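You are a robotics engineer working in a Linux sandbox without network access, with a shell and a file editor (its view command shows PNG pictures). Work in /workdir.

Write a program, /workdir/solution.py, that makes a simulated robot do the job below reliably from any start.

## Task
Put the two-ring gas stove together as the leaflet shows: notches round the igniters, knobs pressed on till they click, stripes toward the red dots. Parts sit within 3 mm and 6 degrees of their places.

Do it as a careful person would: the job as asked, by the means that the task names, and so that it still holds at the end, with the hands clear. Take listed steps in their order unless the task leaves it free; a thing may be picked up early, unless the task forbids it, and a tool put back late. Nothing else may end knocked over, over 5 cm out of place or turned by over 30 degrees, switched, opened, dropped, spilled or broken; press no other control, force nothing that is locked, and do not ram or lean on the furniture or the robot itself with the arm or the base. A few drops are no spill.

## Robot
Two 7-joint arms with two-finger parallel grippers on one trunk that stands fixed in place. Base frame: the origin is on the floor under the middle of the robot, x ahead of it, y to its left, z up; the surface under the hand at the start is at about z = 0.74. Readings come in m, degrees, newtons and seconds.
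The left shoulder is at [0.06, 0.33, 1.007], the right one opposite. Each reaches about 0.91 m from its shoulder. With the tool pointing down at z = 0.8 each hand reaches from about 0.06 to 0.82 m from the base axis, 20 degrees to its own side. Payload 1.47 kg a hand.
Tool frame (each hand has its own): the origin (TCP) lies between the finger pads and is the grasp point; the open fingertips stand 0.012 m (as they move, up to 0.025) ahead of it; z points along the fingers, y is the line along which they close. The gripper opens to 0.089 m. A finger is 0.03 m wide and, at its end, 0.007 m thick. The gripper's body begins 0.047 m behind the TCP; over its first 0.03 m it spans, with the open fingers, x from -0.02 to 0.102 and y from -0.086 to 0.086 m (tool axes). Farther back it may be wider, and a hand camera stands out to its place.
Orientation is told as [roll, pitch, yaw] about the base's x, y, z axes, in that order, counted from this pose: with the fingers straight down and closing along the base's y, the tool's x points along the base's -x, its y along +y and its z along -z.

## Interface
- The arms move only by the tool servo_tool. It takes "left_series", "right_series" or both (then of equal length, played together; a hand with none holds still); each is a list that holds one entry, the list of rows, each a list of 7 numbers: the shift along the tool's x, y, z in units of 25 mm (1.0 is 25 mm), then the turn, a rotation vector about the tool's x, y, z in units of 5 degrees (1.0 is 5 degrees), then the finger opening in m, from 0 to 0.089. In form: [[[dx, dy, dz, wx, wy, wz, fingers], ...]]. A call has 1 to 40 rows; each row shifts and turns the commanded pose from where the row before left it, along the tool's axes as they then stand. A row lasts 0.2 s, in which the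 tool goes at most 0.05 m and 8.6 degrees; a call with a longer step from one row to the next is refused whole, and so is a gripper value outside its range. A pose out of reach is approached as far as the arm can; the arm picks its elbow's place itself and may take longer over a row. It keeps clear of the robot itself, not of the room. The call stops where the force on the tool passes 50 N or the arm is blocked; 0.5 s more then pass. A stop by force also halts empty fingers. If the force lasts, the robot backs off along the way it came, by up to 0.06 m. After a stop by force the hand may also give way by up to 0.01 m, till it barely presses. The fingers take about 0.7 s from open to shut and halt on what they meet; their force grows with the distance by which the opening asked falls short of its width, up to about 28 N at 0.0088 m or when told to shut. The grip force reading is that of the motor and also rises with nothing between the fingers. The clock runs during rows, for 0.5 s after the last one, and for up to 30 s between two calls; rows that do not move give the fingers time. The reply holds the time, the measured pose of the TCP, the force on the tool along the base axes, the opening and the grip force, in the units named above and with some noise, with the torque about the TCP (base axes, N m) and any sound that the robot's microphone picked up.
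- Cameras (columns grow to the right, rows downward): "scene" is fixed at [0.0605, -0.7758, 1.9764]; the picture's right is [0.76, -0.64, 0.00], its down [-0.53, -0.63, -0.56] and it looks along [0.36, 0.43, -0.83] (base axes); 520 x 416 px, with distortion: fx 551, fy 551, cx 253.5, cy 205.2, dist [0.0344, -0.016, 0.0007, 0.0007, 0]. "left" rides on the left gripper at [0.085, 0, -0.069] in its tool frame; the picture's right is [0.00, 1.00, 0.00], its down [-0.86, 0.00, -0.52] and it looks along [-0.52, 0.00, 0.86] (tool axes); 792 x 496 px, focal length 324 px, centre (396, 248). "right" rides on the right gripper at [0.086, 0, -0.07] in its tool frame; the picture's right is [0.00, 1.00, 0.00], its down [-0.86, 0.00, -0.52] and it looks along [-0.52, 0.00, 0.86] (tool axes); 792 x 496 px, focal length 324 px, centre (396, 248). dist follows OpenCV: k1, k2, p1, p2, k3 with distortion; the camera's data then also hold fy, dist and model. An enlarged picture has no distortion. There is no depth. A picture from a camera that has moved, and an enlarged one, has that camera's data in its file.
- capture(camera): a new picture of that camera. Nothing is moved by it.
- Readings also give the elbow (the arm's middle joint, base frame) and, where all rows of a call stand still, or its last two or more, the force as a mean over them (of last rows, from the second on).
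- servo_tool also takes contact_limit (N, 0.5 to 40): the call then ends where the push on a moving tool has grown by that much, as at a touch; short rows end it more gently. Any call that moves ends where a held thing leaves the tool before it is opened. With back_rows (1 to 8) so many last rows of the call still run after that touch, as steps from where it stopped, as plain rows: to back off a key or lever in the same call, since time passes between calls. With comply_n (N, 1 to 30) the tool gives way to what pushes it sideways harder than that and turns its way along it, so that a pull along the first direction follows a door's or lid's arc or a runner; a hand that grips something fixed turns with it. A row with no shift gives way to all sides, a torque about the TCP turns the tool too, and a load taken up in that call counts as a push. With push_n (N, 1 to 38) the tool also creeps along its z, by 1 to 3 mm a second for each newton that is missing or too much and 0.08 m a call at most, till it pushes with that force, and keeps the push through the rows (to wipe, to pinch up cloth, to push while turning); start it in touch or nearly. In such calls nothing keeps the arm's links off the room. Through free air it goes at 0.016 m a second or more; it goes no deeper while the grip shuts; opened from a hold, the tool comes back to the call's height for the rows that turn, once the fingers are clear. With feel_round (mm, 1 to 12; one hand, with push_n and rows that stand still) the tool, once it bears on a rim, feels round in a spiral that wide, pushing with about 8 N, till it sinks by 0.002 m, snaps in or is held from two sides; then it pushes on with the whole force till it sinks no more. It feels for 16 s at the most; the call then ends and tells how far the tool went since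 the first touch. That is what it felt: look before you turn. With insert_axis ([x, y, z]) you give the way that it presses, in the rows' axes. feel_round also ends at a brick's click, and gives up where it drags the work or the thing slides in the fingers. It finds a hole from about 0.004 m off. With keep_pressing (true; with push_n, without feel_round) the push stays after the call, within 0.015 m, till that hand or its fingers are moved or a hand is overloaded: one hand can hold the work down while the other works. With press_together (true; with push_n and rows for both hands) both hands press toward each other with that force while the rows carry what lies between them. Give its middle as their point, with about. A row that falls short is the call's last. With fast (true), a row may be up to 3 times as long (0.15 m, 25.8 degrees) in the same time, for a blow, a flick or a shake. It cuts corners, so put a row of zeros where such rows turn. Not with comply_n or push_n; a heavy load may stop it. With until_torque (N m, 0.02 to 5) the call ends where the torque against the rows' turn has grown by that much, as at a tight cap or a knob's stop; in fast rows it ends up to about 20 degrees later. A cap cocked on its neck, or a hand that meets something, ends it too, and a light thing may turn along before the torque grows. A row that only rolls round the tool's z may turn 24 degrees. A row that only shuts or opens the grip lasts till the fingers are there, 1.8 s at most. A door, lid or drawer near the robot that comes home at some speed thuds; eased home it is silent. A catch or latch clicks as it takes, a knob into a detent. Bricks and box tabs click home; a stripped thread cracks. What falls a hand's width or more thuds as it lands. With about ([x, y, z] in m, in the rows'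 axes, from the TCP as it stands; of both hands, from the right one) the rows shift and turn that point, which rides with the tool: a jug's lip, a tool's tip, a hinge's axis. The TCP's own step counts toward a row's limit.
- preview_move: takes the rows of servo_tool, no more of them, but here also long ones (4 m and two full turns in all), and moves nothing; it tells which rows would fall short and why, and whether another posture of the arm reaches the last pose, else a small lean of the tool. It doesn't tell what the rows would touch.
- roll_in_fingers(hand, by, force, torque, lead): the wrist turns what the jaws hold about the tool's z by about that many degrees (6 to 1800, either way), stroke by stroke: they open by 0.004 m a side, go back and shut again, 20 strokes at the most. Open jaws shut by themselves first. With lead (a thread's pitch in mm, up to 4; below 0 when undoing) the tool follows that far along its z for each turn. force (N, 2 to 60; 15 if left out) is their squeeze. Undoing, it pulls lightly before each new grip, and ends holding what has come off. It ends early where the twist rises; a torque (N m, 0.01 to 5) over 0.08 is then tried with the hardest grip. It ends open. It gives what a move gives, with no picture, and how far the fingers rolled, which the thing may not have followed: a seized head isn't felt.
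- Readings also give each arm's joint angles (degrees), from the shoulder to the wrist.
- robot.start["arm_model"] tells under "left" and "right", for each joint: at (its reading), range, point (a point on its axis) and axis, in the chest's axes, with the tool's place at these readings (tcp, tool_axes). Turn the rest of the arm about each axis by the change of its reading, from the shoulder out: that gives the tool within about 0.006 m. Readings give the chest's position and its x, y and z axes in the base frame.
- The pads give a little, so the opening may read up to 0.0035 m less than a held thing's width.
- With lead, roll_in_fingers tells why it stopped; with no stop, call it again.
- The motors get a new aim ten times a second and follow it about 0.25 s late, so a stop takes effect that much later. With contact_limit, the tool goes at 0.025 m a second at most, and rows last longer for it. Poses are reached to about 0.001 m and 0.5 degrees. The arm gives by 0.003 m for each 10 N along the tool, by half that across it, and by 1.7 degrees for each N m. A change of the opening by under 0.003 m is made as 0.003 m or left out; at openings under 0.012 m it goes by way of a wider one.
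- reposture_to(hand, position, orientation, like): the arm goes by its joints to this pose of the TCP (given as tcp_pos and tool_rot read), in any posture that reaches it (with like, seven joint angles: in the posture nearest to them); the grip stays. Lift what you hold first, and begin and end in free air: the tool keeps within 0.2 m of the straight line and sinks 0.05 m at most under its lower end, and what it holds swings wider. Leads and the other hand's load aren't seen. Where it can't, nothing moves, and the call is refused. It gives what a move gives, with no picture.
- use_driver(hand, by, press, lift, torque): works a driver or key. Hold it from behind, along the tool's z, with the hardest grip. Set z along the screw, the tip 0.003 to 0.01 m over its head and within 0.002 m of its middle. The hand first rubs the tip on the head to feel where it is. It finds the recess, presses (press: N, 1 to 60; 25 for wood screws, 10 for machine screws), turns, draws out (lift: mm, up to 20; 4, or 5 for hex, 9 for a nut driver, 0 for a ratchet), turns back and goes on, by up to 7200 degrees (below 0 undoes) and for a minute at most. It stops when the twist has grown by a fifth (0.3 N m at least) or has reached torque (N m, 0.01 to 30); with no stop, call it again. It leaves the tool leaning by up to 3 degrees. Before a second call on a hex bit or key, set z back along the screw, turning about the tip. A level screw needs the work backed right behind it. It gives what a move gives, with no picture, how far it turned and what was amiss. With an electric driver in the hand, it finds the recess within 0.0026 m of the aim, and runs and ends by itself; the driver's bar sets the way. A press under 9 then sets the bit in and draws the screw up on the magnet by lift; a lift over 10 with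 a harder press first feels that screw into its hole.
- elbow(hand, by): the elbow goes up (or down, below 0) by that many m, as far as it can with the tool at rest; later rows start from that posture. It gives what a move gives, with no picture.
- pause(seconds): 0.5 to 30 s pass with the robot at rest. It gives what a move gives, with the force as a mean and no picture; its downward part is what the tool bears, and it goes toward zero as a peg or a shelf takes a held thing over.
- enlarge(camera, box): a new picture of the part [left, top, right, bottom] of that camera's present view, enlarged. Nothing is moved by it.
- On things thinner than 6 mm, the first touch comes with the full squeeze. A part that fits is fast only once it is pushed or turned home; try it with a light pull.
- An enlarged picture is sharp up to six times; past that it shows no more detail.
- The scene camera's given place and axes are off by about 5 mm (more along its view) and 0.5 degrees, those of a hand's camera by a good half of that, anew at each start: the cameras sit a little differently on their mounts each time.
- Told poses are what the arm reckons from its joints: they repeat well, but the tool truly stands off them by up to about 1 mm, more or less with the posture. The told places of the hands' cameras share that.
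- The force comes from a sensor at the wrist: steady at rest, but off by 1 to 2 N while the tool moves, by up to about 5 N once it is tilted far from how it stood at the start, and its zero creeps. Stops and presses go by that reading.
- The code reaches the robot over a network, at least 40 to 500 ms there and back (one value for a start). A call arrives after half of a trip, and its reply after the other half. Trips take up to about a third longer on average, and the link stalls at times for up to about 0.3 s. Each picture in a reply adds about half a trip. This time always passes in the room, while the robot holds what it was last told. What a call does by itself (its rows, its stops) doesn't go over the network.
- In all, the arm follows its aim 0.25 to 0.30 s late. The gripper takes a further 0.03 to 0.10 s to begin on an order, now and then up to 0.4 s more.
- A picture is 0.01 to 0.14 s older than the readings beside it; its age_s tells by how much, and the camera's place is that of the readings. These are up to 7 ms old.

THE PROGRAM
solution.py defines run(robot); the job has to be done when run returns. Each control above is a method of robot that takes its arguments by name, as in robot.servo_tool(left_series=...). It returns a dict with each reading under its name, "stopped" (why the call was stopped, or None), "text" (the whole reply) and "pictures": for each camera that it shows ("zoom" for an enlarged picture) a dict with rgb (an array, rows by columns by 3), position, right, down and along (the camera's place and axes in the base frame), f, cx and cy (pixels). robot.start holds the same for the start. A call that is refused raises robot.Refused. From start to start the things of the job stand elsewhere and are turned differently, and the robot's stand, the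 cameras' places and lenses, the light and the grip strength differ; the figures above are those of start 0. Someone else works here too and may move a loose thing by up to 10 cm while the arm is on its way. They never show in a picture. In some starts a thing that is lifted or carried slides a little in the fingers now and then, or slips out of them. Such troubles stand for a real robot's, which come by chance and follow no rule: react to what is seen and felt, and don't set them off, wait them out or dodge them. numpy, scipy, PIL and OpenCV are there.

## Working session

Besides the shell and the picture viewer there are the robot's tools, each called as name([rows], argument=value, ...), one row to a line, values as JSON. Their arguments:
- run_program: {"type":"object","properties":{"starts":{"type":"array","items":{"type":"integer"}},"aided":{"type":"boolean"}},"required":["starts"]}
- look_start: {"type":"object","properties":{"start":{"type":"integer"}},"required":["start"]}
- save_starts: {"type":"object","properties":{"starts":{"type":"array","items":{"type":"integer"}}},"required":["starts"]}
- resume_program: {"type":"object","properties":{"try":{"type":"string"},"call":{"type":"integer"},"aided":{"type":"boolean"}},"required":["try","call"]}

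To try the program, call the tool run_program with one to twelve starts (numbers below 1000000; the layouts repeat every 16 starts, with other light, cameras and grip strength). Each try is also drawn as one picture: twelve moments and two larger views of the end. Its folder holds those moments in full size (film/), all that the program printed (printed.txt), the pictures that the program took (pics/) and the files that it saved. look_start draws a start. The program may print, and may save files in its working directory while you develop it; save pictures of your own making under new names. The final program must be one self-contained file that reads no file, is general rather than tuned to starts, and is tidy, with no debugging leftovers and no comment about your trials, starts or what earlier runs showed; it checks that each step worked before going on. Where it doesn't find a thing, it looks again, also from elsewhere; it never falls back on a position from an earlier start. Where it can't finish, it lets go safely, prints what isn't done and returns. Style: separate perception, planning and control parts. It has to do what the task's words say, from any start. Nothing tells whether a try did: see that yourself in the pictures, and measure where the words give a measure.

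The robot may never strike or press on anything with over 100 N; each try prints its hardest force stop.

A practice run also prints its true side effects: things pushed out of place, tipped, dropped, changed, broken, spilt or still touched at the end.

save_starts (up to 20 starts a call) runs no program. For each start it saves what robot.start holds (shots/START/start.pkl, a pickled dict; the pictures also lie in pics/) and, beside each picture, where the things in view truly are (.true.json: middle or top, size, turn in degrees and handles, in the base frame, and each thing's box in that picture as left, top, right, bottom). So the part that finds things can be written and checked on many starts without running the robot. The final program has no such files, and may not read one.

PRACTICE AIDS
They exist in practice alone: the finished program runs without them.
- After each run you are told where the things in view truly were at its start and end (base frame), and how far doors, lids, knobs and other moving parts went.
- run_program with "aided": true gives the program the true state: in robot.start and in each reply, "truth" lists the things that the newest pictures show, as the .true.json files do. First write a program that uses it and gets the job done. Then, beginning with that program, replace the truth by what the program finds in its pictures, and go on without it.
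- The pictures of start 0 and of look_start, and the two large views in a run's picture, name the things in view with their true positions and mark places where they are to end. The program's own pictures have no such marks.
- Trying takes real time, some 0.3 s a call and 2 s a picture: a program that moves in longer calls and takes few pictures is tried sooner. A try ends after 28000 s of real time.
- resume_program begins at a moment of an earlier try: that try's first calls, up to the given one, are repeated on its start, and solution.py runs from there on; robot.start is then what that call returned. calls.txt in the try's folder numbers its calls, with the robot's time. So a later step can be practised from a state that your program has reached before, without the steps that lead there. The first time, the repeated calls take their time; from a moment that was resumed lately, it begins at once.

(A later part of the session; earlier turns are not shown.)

```bash
cd /workdir && cat src/f_job.py
```

```text
# ======================================================================================
# The job
# ======================================================================================

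class Job:
    TRIES, SEARCHES = 12, 3
    GOOD_MATCH, FAIR_MATCH = 0.75, 0.6

    def __init__(self, robot):
        self.arms = [Arm(robot, side) for side in ("left", "right")]
        self.scene, self.surveys, self.in_hand = Scene(), 0, None

    # ---- getting about

    def other(self, arm):
        return self.arms[arm is self.arms[0]]

    def arms_by_nearness(self, pose):
        return sorted(self.arms, key=lambda arm: math.dist(arm.build.shoulder[:2], pose[:2, 3]))

    def obstacles(self, arm, *without):
        """What is in an arm's way while the other one waits at home."""
        return self.scene.bodies(*without) + [hand_at(home_pose(self.other(arm).build), OPEN)]

    def surroundings(self, arm):
        """What is in an arm's way now."""
        return self.scene.bodies() + self.other(arm).bodies

    def go(self, arm, goal):
        for pose in route(arm.build, arm.joints, arm.pose, goal, arm.width, self.surroundings(arm), arm.load):
            arm.reposture(pose)

    def park(self, *arms):
        for arm in arms or self.arms:
            if not is_near(arm.pose, home_pose(arm.build), 0.01, 5):
                self.go(arm, home_pose(arm.build))

    def travel(self, arm, goal):
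        """Bring one hand to a pose in free air, while the other waits at home."""
        self.park(self.other(arm))
        self.go(arm, goal)

    # ---- looking

    def view_from(self, arm, pose, body=None):
        """A view from a tool pose, past open fingers; enlarged, if a body is given."""
        self.travel(arm, pose)
        if arm.opening < OPEN:
            arm.set_opening(OPEN)
        return arm.enlarge(body) if body else arm.capture()

    def view_table(self):
        """Views of the whole table, by arm; each time from other places."""
        self.surveys += 1
        return {arm: [self.view_from(arm, pose) for pose in survey_poses(arm.build, arm.mount, self.surveys - 1)]
                for arm in self.arms}

    def views_round(self, pose, body=None):
        """Views of the ground round a pose, or of a body there, from several sides; none if it is out of reach."""
        ground = np.r_[pose[:2, 3], self.scene.ground(pose[:3, 3] + circle(0.015, 8)).max()]
        point = carried(pose, body.shape.middle) if body else ground
        for arm in self.arms_by_nearness(pose):
            tools = poses_round(arm.build, arm.lens, point, self.obstacles(arm))
            if tools:
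                return [self.view_from(arm, tool, body) for tool in tools]
        return []

    def look_down_on(self, pose, variant=0):
        for arm in self.arms_by_nearness(pose):
            tool = look_pose(arm.build, arm.mount, pose[:3, 3], arm.width, self.obstacles(arm), variant)
            if tool is not None:
                self.travel(arm, tool)
                return arm
        raise Setback("no hand can get over it")

    def look_round(self):
        """Find the stove, calibrate both hand cameras on its red dots, and find everything else."""
        views = self.view_table()
        stove = find_stove(sum(views.values(), []))
        if stove is None:
            raise Setback("the stove isn't to be seen")
        self.scene.map_table(stove, sum(views.values(), []))
        stoves, true_views = [], []
        for arm in reversed(self.arms):
            poses = calibration_poses(arm.build, arm.lens, stove, self.obstacles(arm))
            mount, pose, miss = calibrated([self.view_from(arm, pose) for pose in poses] + views[arm], arm.mount, stove)
            if miss > 1.5 * MM:
                raise Setback(f"the {arm.side} camera's views of the red dots don't agree")
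            true_views += [view.placed(view.pose @ inverse(arm.mount) @ mount) for view in views[arm]]
            arm.lens = arm.lens.placed(mount)
            stoves.append(pose)
        if not is_near(*stoves, 6 * MM, 2):
            raise Setback("the two cameras see the stove in different places")
        self.scene.map_table(halfway(*stoves), true_views)
        self.scene.find_loose_parts(true_views)

    def survey(self):
        """Look the whole table over anew. Returns the views."""
        views = sum(self.view_table().values(), [])
        known, seen = self.scene.stove, find_stove(views)
        shifted = seen is not None and np.abs(carried(seen, DOTS) - carried(known, DOTS))[:, :2].max() > 3 * MM
        self.scene.map_table(level((*seen[:2, 3], known[2, 3]), yaw_of(seen)) if shifted else known, views)
        self.scene.find_loose_parts(views)
        return views

    # ---- finding a part

    def remeasure(self, part, views, doubt):
        """Update a part's pose from close views, if the newest of them shows it well."""
        others = self.scene.near(part.body, part)
        pose = measured(part.kind, part.pose, views, doubt, others)[0]
        if (measured(part.kind, pose, views[-1:], Doubt(MM, MM, 1, 1), others)[1] < self.GOOD_MATCH
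                or collides(part.kind, pose, self.scene.bodies(part))):
            return False
        part.pose = self.scene.settled(part.kind, pose)
        return True

    def glance_at(self, part):
        """Measure a part that lies about flat from above. Returns the views; none if it isn't there."""
        before, arm = part.pose, self.look_down_on(part.pose, part.tries - 1)
        self.scene.refresh(arm.capture())
        if apart(before, part.pose) > 0.03:
            arm = self.look_down_on(part.pose)
        views = [arm.enlarge(part.body)]
        return views if self.remeasure(part, views, Doubt(3 * MM, 3 * MM, 10, 180)) and tilt_of(part.pose) < 15 else []

    def guesses(self, part):
        """Poses in which a part may lie: first round where it last was, then anywhere on the table."""
        views = [] if part.pose is None or part.tries % 5 == 0 else self.views_round(part.pose)
        if views:
            self.scene.refresh(views[-1])
            yield from (sighting.pose for sighting in self.scene.look_for(part, views, part.pose, 0.18)[:3])
        views = self.survey()
        if part.located:
            part.located = False
            yield part.pose
        yield from (sighting.pose for sighting in self.scene.look_for(part, views)[:4])

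    def search(self, part):
        """Find a part that has been moved, or has fallen any way up. Returns close views of it."""
        part.located = False
        for guess in self.guesses(part):
            views = self.views_round(guess, Body(part.kind.shape, guess))
            for sighting in self.scene.look_for(part, views, guess, 0.09) if views else ():
                if sighting.quality > self.GOOD_MATCH and apart(sighting.pose, guess) < 0.03:
                    part.pose, part.located = self.scene.settled(part.kind, sighting.pose), True
                    return views
        part.vain_searches += 1
        raise Setback("it isn't to be seen")

    # ---- picking

    def choose_grip(self, part, shunned):
        """An arm, a grip, and the step for which it is meant: bringing the part to its place or, failing that,
        to a handier spot or to the other hand."""
        kind, scene = part.kind, self.scene
        if tilt_of(part.pose) < TIPPED:
            plans = [(self.install, grips_for, lambda arm: alike(kind, scene.place(part))),
                     (self.set_aside, grips_for, lambda arm: free_places(arm.build, scene, part))]
        else:
            plans = [(self.turn_over, turning_grips, lambda arm: [])]
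        plans.append((self.set_aside, freeing_grips, lambda arm: free_places(arm.build, scene, part, part.pose)))
        for step, grips, places in plans:
            for arm in self.arms_by_nearness(halfway(part.pose, scene.place(part))):
                cost, grip = plan_grip(arm.build, part, grips(kind), places(arm), self.obstacles(arm, part), shunned)
                if cost < math.inf:
                    return arm, grip, step
        raise Setback("no hand can get a grip on it")

    def approach(self, part, views):
        """Bring a hand over the part and measure that again from there. Returns what choose_grip does."""
        shunned = list(part.grips_tried)
        for _ in range(3):
            arm, grip, step = self.choose_grip(part, shunned)
            planned = part.pose @ grip.tool
            part.grips_tried = shunned + [planned]
            self.travel(arm, backed_off(planned))
            arm.set_opening(grip.opening)
            views = views + [arm.enlarge(part.body)]
            if not self.remeasure(part, views, Doubt(2 * MM, 3 * MM, 8, 180)):
                raise Setback("it has been moved")
            tool, widths, obstacles = part.pose @ grip.tool, (grip.width, grip.opening), self.obstacles(arm, part)
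            if is_near(tool, planned, 0.01, 8) and crowding(arm.build, tool, widths, obstacles) < math.inf:
                return arm, grip, step
        raise Setback("the views of it don't agree")

    def pick(self, arm, part, grip):
        arm.grasp(part.body, grip)
        self.in_hand, part.located = part, False
        arm.move(raised(arm.pose, 0.01), raised(arm.pose, STAND_OFF), speed=0.07)

    def measure_load(self, arm, part):
        """See how the part sits in the fingers."""
        view, fits = arm.enlarge(arm.held), []
        for doubt in (Doubt(1.5 * MM, 2 * MM, 3, 3), Doubt(4 * MM, 5 * MM, 12, 10), Doubt(7 * MM, 8 * MM, 25, 180)):
            fits.append(measured(part.kind, arm.held.pose, [view], doubt))
            if fits[-1][1] > self.GOOD_MATCH:
                break
        pose, match = max(fits, key=lambda fit: fit[1])
        if match < self.FAIR_MATCH:
            raise Setback("it doesn't show in the fingers as it should")
        arm.load = Body(part.kind.shape, inverse(arm.pose) @ pose)

    def turn_over(self, giver, part):
        """Pass the held part to the other hand, which takes it from its top and sets it down upright."""
        taker = self.other(giver)
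        tool = plan_offering(giver.build, taker.build, part.kind, giver.load, giver.width, self.scene.bodies())[1]
        if tool is None:
            raise Setback("it can't be held out to the other hand")
        self.travel(giver, tool)
        self.measure_load(giver, part)
        hands = [hand_at(giver.pose, giver.width), hand_at(giver.pose, giver.width + RELEASE)]
        grip = plan_taking(taker.build, part.kind, giver.held.pose, self.scene.bodies() + hands)[1]
        if grip is None:
            raise Setback("the other hand can't get a grip on it")
        self.go(taker, backed_off(giver.held.pose @ grip.tool))
        taker.set_opening(grip.opening)
        self.measure_load(giver, part)
        taker.grasp(giver.held, grip)
        giver.let_go()
        self.set_aside(taker, part)

    # ---- placing

    def hover(self, arm, part):
        """Hold the part beside its place, and see how it sits in the fingers.
        Returns the place, turned as suits the arm, and a height of the tool at which the way there is clear."""
        places, obstacles = alike(part.kind, self.scene.place(part)), self.obstacles(arm)
        for attempt in range(4):
            cost, place = plan_placing(arm.build, arm.load, arm.width, places, obstacles)
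            if cost == math.inf:
                break
            pose = hover_pose(arm.build, place @ inverse(arm.load.pose), arm.width, arm.load, obstacles)
            if attempt and is_near(pose, arm.pose, 0.03, 20):
                return place, max(pose[2, 3], arm.pose[2, 3])
            self.travel(arm, pose)
            self.measure_load(arm, part)
        raise Setback("it can't be put down as it sits in the fingers")

    def seat(self, arm, part):
        """Bring the held part down into its place. Returns that place as the arm's camera saw it."""
        allowed = 6 * MM if part.kind is KNOB else 1.8 * MM
        for _ in range(3):
            place, height = self.hover(arm, part)
            place = self.scene.sighted_place(part, place, arm.enlarge, arm.held)
            arm.lower(place, height, part.kind.sink)
            if allowed < arm.height_over(place):
                self.measure_load(arm, part)
            if allowed < arm.height_over(place) < part.kind.sink + 2 * MM:
                arm.feel_round()
            if arm.height_over(place) <= allowed:
                return place
            print(f"The {part} stopped {arm.height_over(place) / MM:.1f} mm above its place.")
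            arm.move(raised(arm.pose, height - arm.pose[2, 3]), speed=0.05)
        raise Setback("it won't go down into its place")

    def release(self, arm):
        part, self.in_hand = self.in_hand, None
        part.pose, part.located = arm.held.pose, arm.holds
        arm.let_go()

    def install(self, arm, part):
        """Put the held part in its place, and see that it sits there."""
        place = self.seat(arm, part)
        if part.kind is KNOB:
            arm.press_home()
        self.release(arm)
        if not self.scene.confirms(arm.enlarge(part.body), part, place, 2.5 * MM):
            raise Setback("it doesn't sit right")
        part.done = True
        print(f"The {part} is in place.")

    def set_aside(self, arm, part):
        """Put the held part down where there is room: upright, or else as it lay. Failing that, put it back."""
        plans = (plan_placing(arm.build, arm.load, arm.width, free_places(arm.build, self.scene, part, lie),
                              self.obstacles(arm)) for lie in (np.eye(4), part.pose))
        place = next((place for _, place in plans if place is not None), part.pose)
        self.travel(arm, raised(place @ inverse(arm.load.pose), STAND_OFF))
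        arm.lower(place, arm.pose[2, 3], 0.01)
        self.release(arm)

    def free_hands(self):
        """Get the empty hands away from things, and put down what is still held."""
        for arm in sorted(self.arms, key=lambda arm: arm.holds):
            if arm.holds:
                try:
                    arm.move(raised(arm.pose, max(0, self.scene.stove[2, 3] + 0.1 - arm.pose[2, 3])), speed=0.05)
                    self.set_aside(arm, self.in_hand)
                except TROUBLE as trouble:
                    print(f"The part couldn't be set aside: {trouble}.")
            if arm.holds:
                arm.push_down(arm.pose[2, 3] - self.scene.table_map.height, speed=0.015)
            if arm.load:
                self.release(arm)
            elif room(arm.pose, arm.width, self.surroundings(arm)) < TRAVEL_ROOM:
                arm.let_go()

    # ---- the steps

    def fit(self, part, after_trouble):
        """Take a part up, and bring it to its place or a step nearer to that."""
        self.free_hands()
        views = self.glance_at(part) if part.located and not after_trouble else []
        arm, grip, step = self.approach(part, views or self.search(part))
        self.pick(arm, part, grip)
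        step(arm, part)

    def inspect(self):
        """Check that the parts on top, which rest on the others, are still where they were put."""
        for part in sorted(self.scene.parts, key=lambda part: part.burner):
            if part.kind in (LIDS[part.burner], SUPPORT, KNOB):
                views = (self.look_down_on(part.pose, variant).enlarge(part.body) for variant in range(2))
                part.done = any(self.scene.confirms(view, part, part.pose, 2.5 * MM) for view in views)

    def get_ready(self):
        for arm in reversed(self.arms):
            arm.reposture(home_pose(arm.build))
        for _ in range(4):
            try:
                return self.look_round()
            except TROUBLE as trouble:
                print(f"Trouble in looking round: {trouble}.")
        raise Setback("the stove couldn't be located")

    def assemble(self):
        self.get_ready()
        after_trouble = False
        while self.scene.to_do():
            part = self.scene.to_do()[0]
            if part.tries == self.TRIES or part.vain_searches == self.SEARCHES:
                raise Setback(f"the {part} couldn't be put in place")
            part.tries += 1
            try:
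                self.fit(part, after_trouble)
                if not self.scene.to_do():
                    self.inspect()
                after_trouble = False
            except TROUBLE as trouble:
                print(f"Trouble with the {part}: {trouble}.")
                after_trouble = True


def run(robot):
    job = Job(robot)
    for step in (job.assemble, job.free_hands, job.park):
        try:
            step()
        except TROUBLE as trouble:
            print(f"Stopped: {trouble}.")
    left = ", ".join(map(str, job.scene.to_do()))
    print(f"Not done: {left}." if left else "The stove is together.")
```

```bash
cd /workdir && cat src/c_perception.py | head -c 29000
```

```text
# ======================================================================================
# Perception
# ======================================================================================

def sampled(image, pixels):
    """The image's values at a 2-D array of pixel positions; zero outside."""
    return cv2.remap(image, pixels.astype(np.float32), None, cv2.INTER_LINEAR)


class View:
    """A picture, the pose of its camera (x right, y down, z along) and the bodies known to be in the way."""

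    def __init__(self, picture, pose, blockers=()):
        self.picture, self.pose, self.blockers = picture, pose, list(blockers)
        self.rgb, self.f = picture["rgb"], picture["f"]
        self.centre = np.array([picture["cx"], picture["cy"]]) - 0.5
        self.size = np.array(self.rgb.shape[1::-1], float)
        self._spread = {}

    def placed(self, pose):
        return View(self.picture, pose, self.blockers)

    def project(self, points):
        local = (points - self.pose[:3, 3]) @ self.pose[:3, :3]
        depth = np.maximum(local[..., 2], 1e-3)
        return self.centre + self.f * local[..., :2] / depth[..., None], depth

    def on_plane(self, pixels, height):
        """Where the pixels' rays meet the level plane at that height."""
        flat = (np.asarray(pixels) - self.centre) / self.f
        rays = flat @ self.pose[:3, :2].T + self.pose[:3, 2]
        return self.pose[:3, 3] + rays * (height - self.pose[2, 3]) / np.minimum(rays[..., 2:], -1e-3)

    def sees(self, points, margin=1.5 * MM, others=()):
        pixels, depth = self.project(points)
        border = (margin * self.f / depth)[:, None]
        seen = ((pixels > border) & (pixels < self.size - 1 - border)).all(1)
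        for body in (*self.blockers, *others):
            back = inverse(body.pose)
            skin = margin if body in self.blockers else -0.25 * MM
            seen &= ~body.shape.hides(carried(back, points), carried(back, self.pose[:3, 3]), skin)
        return seen

    def faces(self, poses):
        """Whether a round thing at each pose is seen other than edge-on, when it would match any straight edge."""
        rays = poses[..., :3, 3] - self.pose[:3, 3]
        return np.abs((rays * poses[..., :3, 2]).sum(-1)) > 0.3 * np.linalg.norm(rays, axis=-1)

    def colours(self, points):
        return sampled(self.rgb, self.project(points)[0][None])[0].astype(float)

    @cached_property
    def white(self):
        return np.percentile(self.rgb[::4, ::4].mean(2), 80)

    @cached_property
    def edges(self):
        """Thin edges as 2-vectors with twice the gradient's angle; a distinct edge has length 1."""
        image = cv2.GaussianBlur(np.sqrt(self.rgb.astype(np.float32) + 6), (0, 0), 1.0)
        gradient = cv2.Scharr(image, -1, 1, 0) + 1j * cv2.Scharr(image, -1, 0, 1)
        doubled = (gradient ** 2).sum(2)
        strength, angle = np.abs(doubled), np.angle(doubled) / 2
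        across = np.dstack([np.cos(angle), np.sin(angle)])
        grid = np.dstack(np.meshgrid(*(np.arange(n, dtype=np.float32) for n in self.size)))
        ahead, behind, *flanks = (sampled(strength, grid + across * step) for step in (1, -1, 3, -3))
        sharpness = np.maximum(np.sqrt(strength) - np.sqrt(np.minimum(*flanks)), 0) ** 2
        faint = 6 * np.median(strength[strength > 0]) + 4
        thin = np.exp(2j * angle) * ((strength >= ahead) & (strength > behind)) * sharpness / (sharpness + faint)
        return np.dstack([thin.real, thin.imag]).astype(np.float32)

    def spread_edges(self, blur):
        """The edges, spread by about that many pixels."""
        sigma = 2 ** (max(0, round(2 * math.log2(blur))) / 2)
        if sigma not in self._spread:
            shrink = max(1, int(sigma / 2))
            small = cv2.resize(self.edges, None, fx=1 / shrink, fy=1 / shrink, interpolation=cv2.INTER_AREA)
            small = cv2.GaussianBlur(small, (0, 0), sigma / shrink) * (sigma * math.sqrt(2 * math.pi))
            small /= (1 + np.linalg.norm(small, axis=2, keepdims=True) ** 4) ** 0.25
            self._spread[sigma] = cv2.resize(small, None, fx=shrink, fy=shrink, interpolation=cv2.INTER_LINEAR)
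        return self._spread[sigma]

    def agreement(self, poses, points, tangents, blur):
        """For each pose, how well the edge points lie on edges of the picture: from about 0 to 1."""
        local = (inverse(self.pose) @ poses).astype(np.float32)
        rotation = local[:, :3, :3].transpose(0, 2, 1)
        places = points.astype(np.float32) @ rotation + local[:, None, :3, 3]
        ways = tangents.astype(np.float32) @ rotation
        depth = np.maximum(places[..., 2:], 1e-3)
        flat = places[..., :2] / depth
        u, v = np.moveaxis(ways[..., :2] - flat * ways[..., 2:], -1, 0)
        found = sampled(self.spread_edges(blur * self.f / float(depth.mean())), flat * self.f + self.centre)
        length = np.hypot(u, v) + 1e-6
        return -((found[..., 0] * (u * u - v * v) + found[..., 1] * 2 * u * v) / length).sum(1) / length.sum(1)


@dataclass(frozen=True)
class Doubt:
    """How far off a pose may be, in the body's own axes: sideways, up, in tilt and in yaw."""
    side: float
    up: float
    tilt: float
    yaw: float

    def sigmas(self):
        return np.array([self.side, self.side, self.up, self.tilt, self.tilt, self.yaw]) + 1e-7


def varied(body, changes):
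    """The body's pose with each change (shift, then rotation vector) made about its middle."""
    steps = np.tile(np.eye(4), (len(changes), 1, 1))
    steps[:, :3, :3] = Rotation.from_rotvec(changes[:, 3:], degrees=True).as_matrix()
    steps[:, :3, 3] = changes[:, :3] + body.shape.middle - steps[:, :3, :3] @ body.shape.middle
    return body.pose @ steps


class Matcher:
    """Scores poses near a body's by the edges that the views can see of it there."""

    def __init__(self, body, views, others=(), which=None):
        shape, self.sights = body.shape, []
        wanted = np.ones(len(shape.points), bool) if which is None else which
        for view in views:
            seen = wanted & view.sees(carried(body.pose, shape.points), others=(body, *others))
            if seen.sum() > max(7, 0.12 * wanted.sum()):
                self.sights.append((view, shape.points[seen], shape.tangents[seen]))
        self.shown = sum(len(points) for _, points, _ in self.sights)

    def __call__(self, poses, blur):
        return sum((view.agreement(poses, points, tangents, blur) * len(points) / self.shown
                    for view, points, tangents in self.sights), np.zeros(len(poses)))


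FINE = 0.35 * MM


def fitted(body, views, doubt, others=(), which=None, samples=120):
    """The pose near the body's at which its edges match the views best, and that match.
    The search is the cross-entropy method, from coarse to fine."""
    random, sigmas = np.random.default_rng(0), doubt.sigmas()
    mean, scatter = np.zeros(6), np.eye(6)
    reach = sigmas * np.array([1, 1, 1, *[math.radians(body.shape.radius)] * 3])
    coarse = max(0.45 * reach.max(), 2 * FINE)
    for blur in [*np.geomspace(coarse, FINE, 2 + int(math.log2(coarse / FINE))), FINE]:
        matcher = Matcher(Body(body.shape, varied(body, mean[None] * sigmas)[0]), views, others, which)
        scatter += np.diag(np.minimum(0.6 * blur / reach, 0.7) ** 2)
        for _ in range(4):
            tries = np.vstack([mean, random.multivariate_normal(mean, scatter, samples, method="cholesky")])
            scores = matcher(varied(body, tries * sigmas), blur) - 0.004 * (tries ** 2).sum(1)
            best = tries[np.argsort(-scores)[:samples // 7]]
            scatter = 0.3 * scatter + 0.7 * (best - mean).T @ (best - mean) / len(best)
            mean = best.mean(0)
    pose = varied(body, mean[None] * sigmas)
    return pose[0], float(matcher(pose, FINE)[0])


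# ---- the stove, and the cameras' places on their mounts

def red_dots(view):
    """Middles, in pixels, of the small solid red spots in a picture."""
    rgb = view.rgb.astype(np.float32)
    redness = (rgb[..., 0] - rgb[..., 1]) / (rgb[..., 0] + rgb[..., 1] + 20)
    red = (redness > 0.2) & (rgb[..., 2] > 0.72 * rgb[..., 1])
    _, _, boxes, middles = cv2.connectedComponentsWithStats(red.astype(np.uint8))
    dots = []
    for (x, y, width, height, area), middle in zip(boxes[1:], middles[1:]):
        patch = redness[max(y - 3, 0):y + height + 3, max(x - 3, 0):x + width + 3]
        if 8 < area < 900 and area > 0.5 * width * height and patch.shape == (height + 6, width + 6):
            ground = np.median(np.r_[patch[0], patch[-1], patch[:, 0], patch[:, -1]])
            cover = np.clip(((patch - ground) / (np.percentile(patch, 95) - ground + 1e-6) - 0.2) / 0.6, 0, 1)
            moments = cv2.moments(cover)
            if ground < 0.12 and moments["m00"] > 0:
                dots.append((x - 3 + moments["m10"] / moments["m00"], y - 3 + moments["m01"] / moments["m00"]))
    return np.array(dots).reshape(-1, 2)


def find_stove(views):
    """The stove's pose, from a pair of red dots round which its outline shows; None if there is none."""
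    best, best_score = None, 0.3
    for view in views:
        eye = view.pose[:3, 3]
        for pair in itertools.permutations(view.on_plane(red_dots(view), eye[2] - 1), 2):
            large, small = eye + (pair - eye) * math.dist(*DOTS) / max(math.dist(*pair), MM)
            if abs(large[2] - STOVE_HEIGHT * MM - ROUGH_TABLE_HEIGHT) < 0.06:
                pose = level((large + small) / 2, bearing(large - small) - 90)
                score = Matcher(Body(STOVE, pose), [view])(pose[None], 2 * MM)[0]
                if score > best_score:
                    best, best_score = pose, score
    return best


def calibrated(views, mount, stove):
    """The camera's true place on the hand and the stove's pose, from views of the red dots.
    Also the mean miss that is left."""
    sightings = []
    for view in views:
        found = red_dots(view)
        for dot, expected in zip(DOTS, view.project(carried(stove, DOTS))[0]):
            gaps = np.linalg.norm(found - expected, axis=1)
            if len(found) and gaps.min() < 30:
                sightings.append((view, dot, found[gaps.argmin()]))

    def changed(values):
        shift = frame(values[:3] * MM, Rotation.from_rotvec(values[3:6], degrees=True).as_matrix())
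        return shift, stove @ level(values[6:9] * MM, values[9])

    def misses(values):
        shift, pose = changed(values)
        gaps = []
        for view, dot, seen in sightings:
            pixel, depth = view.placed(view.pose @ shift).project(carried(pose, dot))
            gaps.extend((pixel - seen) * depth / view.f / MM)
        return np.r_[np.array(gaps) / 0.35, values[:3] / 2.5, values[3:6] / 0.25, values[6:] / 20]

    values = least_squares(misses, np.zeros(10), loss="soft_l1", f_scale=2).x
    shift, pose = changed(values)
    miss = 0.35 * MM * misses(values)[:-10].std() if len(sightings) >= 8 else np.inf
    return mount @ shift, pose, miss


# ---- what else is on and by the table

class TableMap:
    """The table seen from above, put together from several views: where bare wood shows, and how light it is."""

    CELL = 3 * MM

    def __init__(self, views, height):
        self.height = height
        self.xs, self.ys = np.arange(0.1, 1.3, self.CELL), np.arange(-0.9, 0.9, self.CELL)
        self.grid = np.dstack(np.meshgrid(self.xs, self.ys, height + BOARD_HEIGHT / 2, indexing="ij"))
        woods, lights = [], []
        for view in views:
            rgb = cv2.GaussianBlur(view.rgb.astype(np.float32), (0, 0), 1)
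            warmth = (rgb[..., 0] - rgb[..., 2]) / (rgb[..., 0] + rgb[..., 2] + 10)
            wood = np.clip((warmth - np.percentile(warmth, 98) + 0.3) / 0.18, 0, 1).astype(np.float32)
            light = rgb.mean(2) / np.median(rgb.mean(2)[wood > 0.9])
            pixels = view.project(self.grid)[0]
            seen = view.sees(self.grid.reshape(-1, 3), 4 * MM).reshape(pixels.shape[:2])
            woods.append(np.where(seen, sampled(wood, pixels), -1))
            lights.append(np.where(seen, sampled(light, pixels), -1))
        self.wood, self.light = np.max(woods, 0), np.max(lights, 0)
        _, patches, sizes, _ = cv2.connectedComponentsWithStats((self.wood > 0.8).astype(np.uint8))
        top = patches == 1 + sizes[1:, cv2.CC_STAT_AREA].argmax()
        rows, columns = (np.flatnonzero(top.sum(axis) * self.CELL > 0.2) for axis in (1, 0))
        self.front, self.sides = self.xs[rows[0]], self.ys[columns[[0, -1]]]

    def _best_match(self, pattern, yaws, taken):
        """Level pose at which a pattern of wood (+) and not wood (-) fits best, off the bodies taken."""
        steps = np.arange(-90, 91) * self.CELL / MM
        x, y = np.meshgrid(steps, steps, indexing="ij")
        wood = np.where(self.wood < 0, 0, self.wood - 0.5).astype(np.float32)
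        free = np.all([body.distance(self.grid) > 0.03 for body in taken], 0)
        free &= np.outer(self.xs > self.front + 0.1, (self.ys > self.sides[0] + 0.1) & (self.ys < self.sides[1] - 0.1))
        best, best_score = None, 0.2
        for yaw in yaws:
            cos, sin = math.cos(math.radians(yaw)), math.sin(math.radians(yaw))
            kernel = pattern(cos * x + sin * y, cos * y - sin * x).astype(np.float32)
            scores = cv2.filter2D(wood, -1, kernel * 2 / np.abs(kernel).sum(), borderType=cv2.BORDER_CONSTANT) * free
            row, column = np.unravel_index(scores.argmax(), scores.shape)
            if scores[row, column] > best_score:
                best, best_score = level((self.xs[row], self.ys[column], self.height), yaw), scores[row, column]
        return best

    def _find(self, shape, pattern, yaws, taken):
        pose = self._best_match(pattern, yaws, taken)
        if pose is None:
            return []
        return [Body(shape, self._best_match(pattern, yaw_of(pose) + np.arange(-3, 3.1, 0.5), taken))]

    def furnishings(self, stove):
        """The drying boards and the leaflet."""
        def edge(outside):
            return np.clip(outside / 2, -1, 1) * (np.abs(outside) < 9)

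        def board(x, y):
            return edge(np.maximum(np.abs(x) - 165, np.abs(y) - 122.5))

        def leaflet_foot(x, y):
            return edge(-x) * (np.abs(y) < 210) + 2 * edge((np.abs(y) - 210) / 2) * (np.abs(x - 15) < 15)

        found = []
        for _ in range(2):
            found += self._find(BOARD, board, np.arange(-90, 90, 4), [stove, *found])
        return found + self._find(LEAFLET, leaflet_foot, np.arange(-40, 41, 4), [stove, *found])

    def walls(self):
        """A wall at each side of the table beyond which it is light, as a wall is and the floor isn't."""
        found = []
        for side, outward in zip(self.sides, (-1, 1)):
            beyond = self.light[:, np.abs(self.ys - side - 0.045 * outward) < 0.03]
            if (beyond > 0).any() and np.median(beyond[beyond > 0]) > 0.6:
                found.append(Body(WALL, level((0, side, 0), 90 * outward)))
        return found


# ---- the parts

SPOT_SPACING = 3 * MM


def has_finish(kind, pose, view):
    """Whether the part shows a colour that its material can have, highlights included."""
    inner, outer, low, high = kind.shape.tubes[0, :4]
    if 60 < tilt_of(pose) < 120:
        face = carried(pose, circle(outer, 32) + (0, 0, (low + high) / 2))
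    else:
        face = carried(pose, circle((inner + 3 * outer) / 4, 32) + (0, 0, high if tilt_of(pose) < 90 else low))
    face = face[view.sees(face, others=(Body(kind.shape, pose),))]
    if len(face) < 8:
        return False
    red, green, blue = np.median(view.colours(face), 0) / view.white
    light, warmth = (red + green + blue) / 3, (red - blue) / (red + blue + 0.06)
    finish = kind.finish if tilt_of(pose) < 120 else "plain"
    return {"metal": abs(warmth) < 0.15 and light > 0.33, "brass": warmth > 0.17 or (warmth > 0 and light > 0.9),
            "enamel": light < 0.72, "plain": abs(warmth) < 0.2 and light < 1.15}[finish]


def shows_by_marks(kind, pose):
    """Of a knob that has fallen over, the circles alone show too little."""
    return kind is KNOB and tilt_of(pose) > TIPPED


def postures(kind, tilts):
    """Poses with the part's middle at the origin, leaning by each of the tilts toward all sides."""
    for tilt in tilts:
        for side in np.linspace(0, 360, max(1, round(18 * math.sin(math.radians(tilt)))), endpoint=False):
            leaning = turn("z", side) @ turn("y", tilt)
            for yaw in range(0, 180, 45 if shows_by_marks(kind, leaning) else 180):
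                yield leaning @ turn("z", yaw) @ frame(-kind.shape.middle)


def thinned(things, count):
    return things[np.linspace(0, len(things) - 1, count).astype(int)]


def resting_on(spots, posture, shape):
    """The poses in which a shape in that posture comes to rest over each of the spots."""
    relief, heights = spots[..., 2].astype(np.float32), np.zeros(spots.shape[:2])
    for x, y, z in carried(posture, thinned(shape.probes, 48)):
        shift = np.float32([[1, 0, -y / SPOT_SPACING], [0, 1, -x / SPOT_SPACING]])
        heights = np.maximum(heights, cv2.warpAffine(relief, shift, relief.shape[::-1], flags=cv2.INTER_NEAREST) - z)
    poses = np.tile(posture, (relief.size, 1, 1))
    poses[:, :3, 3] += np.c_[spots.reshape(-1, 3)[:, :2], heights.ravel()]
    return poses


def likely_poses(kind, views, spots, tilts, stove):
    """The poses, resting on the spots (a grid of points), in which the part's edges show best; best first."""
    shape, count = kind.shape, spots[..., 0].size
    blur = max(1.8 * MM, 0.05 * shape.radius if max(tilts) else 0)
    sights = [np.flatnonzero(view.sees(spots.reshape(-1, 3) + shape.middle, 4 * MM, [stove])) for view in views]
    best_scores, best_poses = np.zeros(count), np.zeros((count, 4, 4))
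    for posture in postures(kind, tilts):
        poses, scores, view_counts = resting_on(spots, posture, shape), np.zeros(count), np.zeros(count)
        showing = ~shape.hides(shape.points, carried(inverse(posture), (0, 0, 1)), -0.25 * MM)
        edges = thinned(np.flatnonzero(showing & (~shape.is_mark | shows_by_marks(kind, posture))), 36)
        for view, sight in zip(views, sights):
            seen = sight[view.faces(poses[sight])]
            view_counts[seen] += 1
            for some in (seen[first:first + 4000] for first in range(0, len(seen), 4000)):
                scores[some] += view.agreement(poses[some], shape.points[edges], shape.tangents[edges], blur)
        scores /= view_counts + 0.2
        better = scores > best_scores
        best_scores[better], best_poses[better] = scores[better], poses[better]
    highest = cv2.dilate(best_scores.reshape(spots.shape[:2]), np.ones((7, 7))).ravel()
    peaks = np.flatnonzero((best_scores == highest) & (best_scores > 0.17))
    return best_poses[peaks[np.argsort(-best_scores[peaks])]]


def stripe_shows(pose, views):
    """How much lighter the knob's bar is along its stripe than along its other end."""
    stripe = np.c_[np.linspace(5, 13, 9), np.zeros(9), np.full(9, 26)] * MM
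    both = carried(pose, np.vstack([stripe, stripe * (-1, 1, 1)]))
    greys = [view.colours(both).mean(1).reshape(2, -1).mean(1) for view in views if view.sees(both).all()]
    return sum(marked - plain for marked, plain in greys)


def best_yaws(kind, pose, views, others, count):
    """The pose, turned about its axis in the ways in which the part's marks show best."""
    turned = np.array([pose @ turn("z", yaw) for yaw in np.arange(0, kind.period, 3)])
    blur = max(0.7 * MM, 0.03 * kind.shape.radius)
    scores = np.concatenate([Matcher(Body(kind.shape, group[2]), views, others, kind.shape.is_mark)(group, blur)
                             for group in turned.reshape(-1, 5, 4, 4)])
    peaks = np.flatnonzero((scores >= np.roll(scores, 1)) & (scores >= np.roll(scores, -1)))
    return turned[peaks[np.argsort(-scores[peaks])][:count]]


def measured(kind, pose, views, doubt, others=()):
    """A part's pose, from a guess with that doubt, and how well it matches the views (about 1 if well)."""
    shape, starts = kind.shape, [pose]
    if shows_by_marks(kind, pose):
        doubt = replace(doubt, yaw=min(doubt.yaw, 20))
    elif doubt.yaw > 20 and kind.period:
        pose = fitted(Body(shape, pose), views, replace(doubt, yaw=0), others, ~shape.is_mark)[0]
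        starts = best_yaws(kind, pose, views, others, 3 if kind is KNOB else 1)
        doubt = replace(doubt, yaw=6) if kind is KNOB else Doubt(min(doubt.side, 2 * MM), doubt.up, doubt.tilt / 2, 3)
    doubt = doubt if kind.period else replace(doubt, yaw=0)
    pose, score = max((fitted(Body(shape, start), views, doubt, others) for start in starts), key=lambda fit: fit[1])
    if kind is KNOB and stripe_shows(pose, views) < 0:
        pose, score = fitted(Body(shape, pose @ turn("z", 180)), views, Doubt(MM, MM, 2, 2), others)
    return pose, score / kind.usual_match


@dataclass(frozen=True, eq=False)
class Sighting:
    """A pose in which a part may lie, how well it matches, and that weighed by how much of the part shows."""
    kind: Kind
    pose: np.ndarray
    quality: float
    weight: float


def sightings(kind, views, spots, lies, fixed, count, last_seen=()):
    """Where a part may be, off the fixed bodies, with the weightiest first. It is looked for where it was
    last seen, and in each of its lies at that many of the spots."""
    def is_possible(pose):
        return (not collides(kind, pose, fixed)
                and any(has_finish(kind, pose, view) for view in nearest_views(views, kind, pose)))

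    guesses, found, stove = list(last_seen), [], next(body for body in fixed if body.shape is STOVE)
    for tilts in lies:
        guesses += itertools.islice(filter(is_possible, likely_poses(kind, views, spots, tilts, stove)), count)
    standing = [body for body in fixed if body.shape not in (TABLE, BOARD)]
    for guess in guesses:
        pose = measured(kind, guess, nearest_views(views, kind, guess), Doubt(3 * MM, 3 * MM, 8, 180), standing)[0]
        matcher = Matcher(Body(kind.shape, pose), nearest_views(views, kind, pose), standing)
        quality = matcher(pose[None], FINE)[0] / kind.usual_match
        if quality > 0.55 and not collides(kind, pose, fixed):
            found.append(Sighting(kind, pose, quality, (quality - 0.5) * matcher.shown / len(kind.shape.points)))
    return sorted(found, key=lambda sighting: -sighting.weight)


def find_parts(parts, views, spots, fixed):
    """The poses of those of the parts that are found lying about flat, at the spots or where they last were."""
    options, found = [], {}
    for kind in dict.fromkeys(part.kind for part in parts):
        poses = [part.pose for part in parts if part.kind is kind]
        options += sightings(kind, views, spots, [FLAT], fixed, len(poses) + 6, [p for p in poses if p is not None])
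    for sighting in sorted(options, key=lambda sighting: -sighting.quality):
        wanted = [part for part in parts if part.kind is sighting.kind and part not in found]
        taken = [Body(part.kind.shape, pose) for part, pose in found.items()]
        if wanted and sighting.quality > 0.6 and not collides(sighting.kind, sighting.pose, taken):
            nearest = min(wanted, key=lambda part: 1 if part.pose is None else apart(part.pose, sighting.pose))
            found[nearest] = sighting.pose
    return found


def nearest_views(views, kind, pose):
    """The three nearest of the views that face a part at that pose and show its middle."""
    middle = carried(pose, kind.shape.middle) + circle(0.012, 8)
    showing = [view for view in views if view.faces(pose) and view.sees(middle).all()]
    return sorted(showing, key=lambda view: apart(view.pose, pose))[:3]


def collides(kind, pose, bodies):
    """Whether a part there would be well inside one of the bodies, or in the place of its like."""
    shape, pose = kind.shape, raised(pose, 3 * MM)
    rounds, filling = carried(pose, shape.points[~shape.is_mark]), carried(pose, shape.filling)
    upper = rounds[rounds[:, 2] >= np.median(rounds[:, 2])]
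    near = [body for body in bodies if body.distance(carried(pose, shape.middle)) < shape.radius]
    return (any((body.distance(upper) < 0).mean() > 0.3 for body in near)
            or any(body.shape is shape and apart(pose, body.pose) < 0.02 for body in near)
            or sum((body.distance(filling) < 0).mean() for body in near if len(body.shape.tubes)) > 0.2)


# ---- what is known

@dataclass(eq=False)
class Part:
    """One of the parts, the burner that it is for, where it last was, and how the work on it has gone.
    It is located while it is known to lie there."""
    kind: Kind
    burner: str
    pose: np.ndarray = None
    located: bool = False
    done: bool = False
    tries: int = 0
    vain_searches: int = 0
    grips_tried: list = field(default_factory=list)

    def __str__(self):
        return self.kind.name if self.burner in self.kind.name else f"{self.kind.name} of the {self.burner} burner"

    @property
    def body(self):
        return Body(self.kind.shape, self.pose)


class Scene:
    """The stove, what stands round it, and the parts in the leaflet's order."""

    def __init__(self):
        self.stove = self.table_map = self.table = None
        self.furnishings, self.walls = [], []
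        steps = [dict.fromkeys(BURNER_Y, DISH), HEADS, RINGS, LIDS, dict.fromkeys(BURNER_Y, SUPPORT),
                 dict.fromkeys(BURNER_Y, KNOB)]
        self.parts = [Part(kind, burner) for step in steps for burner, kind in step.items()]

    def to_do(self):
        return [part for part in self.parts if not part.done]

    def map_table(self, stove, views):
        """Take the stove's pose, which the parts on it share, and find what stands round it."""
        for part in self.parts:
            if part.pose is not None and part.pose[2, 3] > self.stove[2, 3] - 0.01:
                part.pose = stove @ inverse(self.stove) @ part.pose
        self.stove, self.table_map = stove, TableMap(views, stove[2, 3] - STOVE_HEIGHT * MM)
        self.table = Body(TABLE, level((self.table_map.front, 0, self.table_map.height)))
        self.furnishings, self.walls = self.table_map.furnishings(Body(STOVE, stove)), self.table_map.walls()

    def find_loose_parts(self, views):
        """Find the parts that aren't in place yet. Of two alike, each burner gets the one on its side."""
        loose = self.to_do()
        fixed = self.bodies(*loose)
        found = find_parts(loose, views, self.spots(fixed), fixed)
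        for part in loose:
            part.pose, part.located = found.get(part, part.pose), part in found
        for a, b in itertools.combinations([part for part in loose if part.located], 2):
            if a.kind is b.kind and (a.pose - b.pose)[:2, 3] @ (self.place(a) - self.place(b))[:2, 3] < 0:
                a.pose, b.pose = b.pose, a.pose

    def refresh(self, view):
        """Check the loose parts that a view shows, and look nearby for any that has gone."""
        gone = [part for part in self.to_do() if part.located and nearest_views([view], part.kind, part.pose)
                and measured(part.kind, part.pose, [view], Doubt(2 * MM, 3 * MM, 5, 10))[1] < 0.75]
        for part in list(gone):
            fixed = self.bodies(*gone)
            found = find_parts([part], [view], self.spots(fixed, part.pose), fixed)
            if found:
                part.pose = found[part]
                gone.remove(part)

    def look_for(self, part, views, around=None, reach=0.0):
        """Sightings of a part that may lie any way up, on anything: round a pose, or anywhere.
        Only the weightiest one at each place is kept."""
        kind, fixed, kept = part.kind, self.bodies(part), []
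        hints = [] if around is None else [around]
        if hints and OVERTURNED in kind.lies:
            hints.append(around @ frame((0, 0, kind.shape.tubes[0, 3])) @ turn("x", 180))
        for sighting in sightings(kind, views, self.spots(fixed, around, reach), kind.lies, fixed, 6, hints):
            if all(apart(sighting.pose, other.pose) > 0.025 for other in kept):
                kept.append(sighting)
        return kept

    def confirms(self, view, part, place, tolerance):
        """Whether a close view shows the part at that place; if so, its pose is taken from the view."""
        others = self.near(Body(part.kind.shape, place), part)
        pose, match = measured(part.kind, place, [view], Doubt(tolerance / 3, 0.7 * MM, 0.5, 1.5), others)
        turned = wrapped(yaw_of(pose) - yaw_of(place), part.kind.period) if part.kind.period else 0
        if match < 0.65 or np.abs(pose - place)[:3, 3].max() > tolerance or abs(turned) > 4.5:
            return False
        part.pose = pose
        return True

    def settled(self, kind, pose):
        """The pose, made level and put on the ground if it is nearly so, and lifted out of the ground."""
        height = self.ground(pose[:3, 3])
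        if tilt_of(pose) < 3.5 an
```

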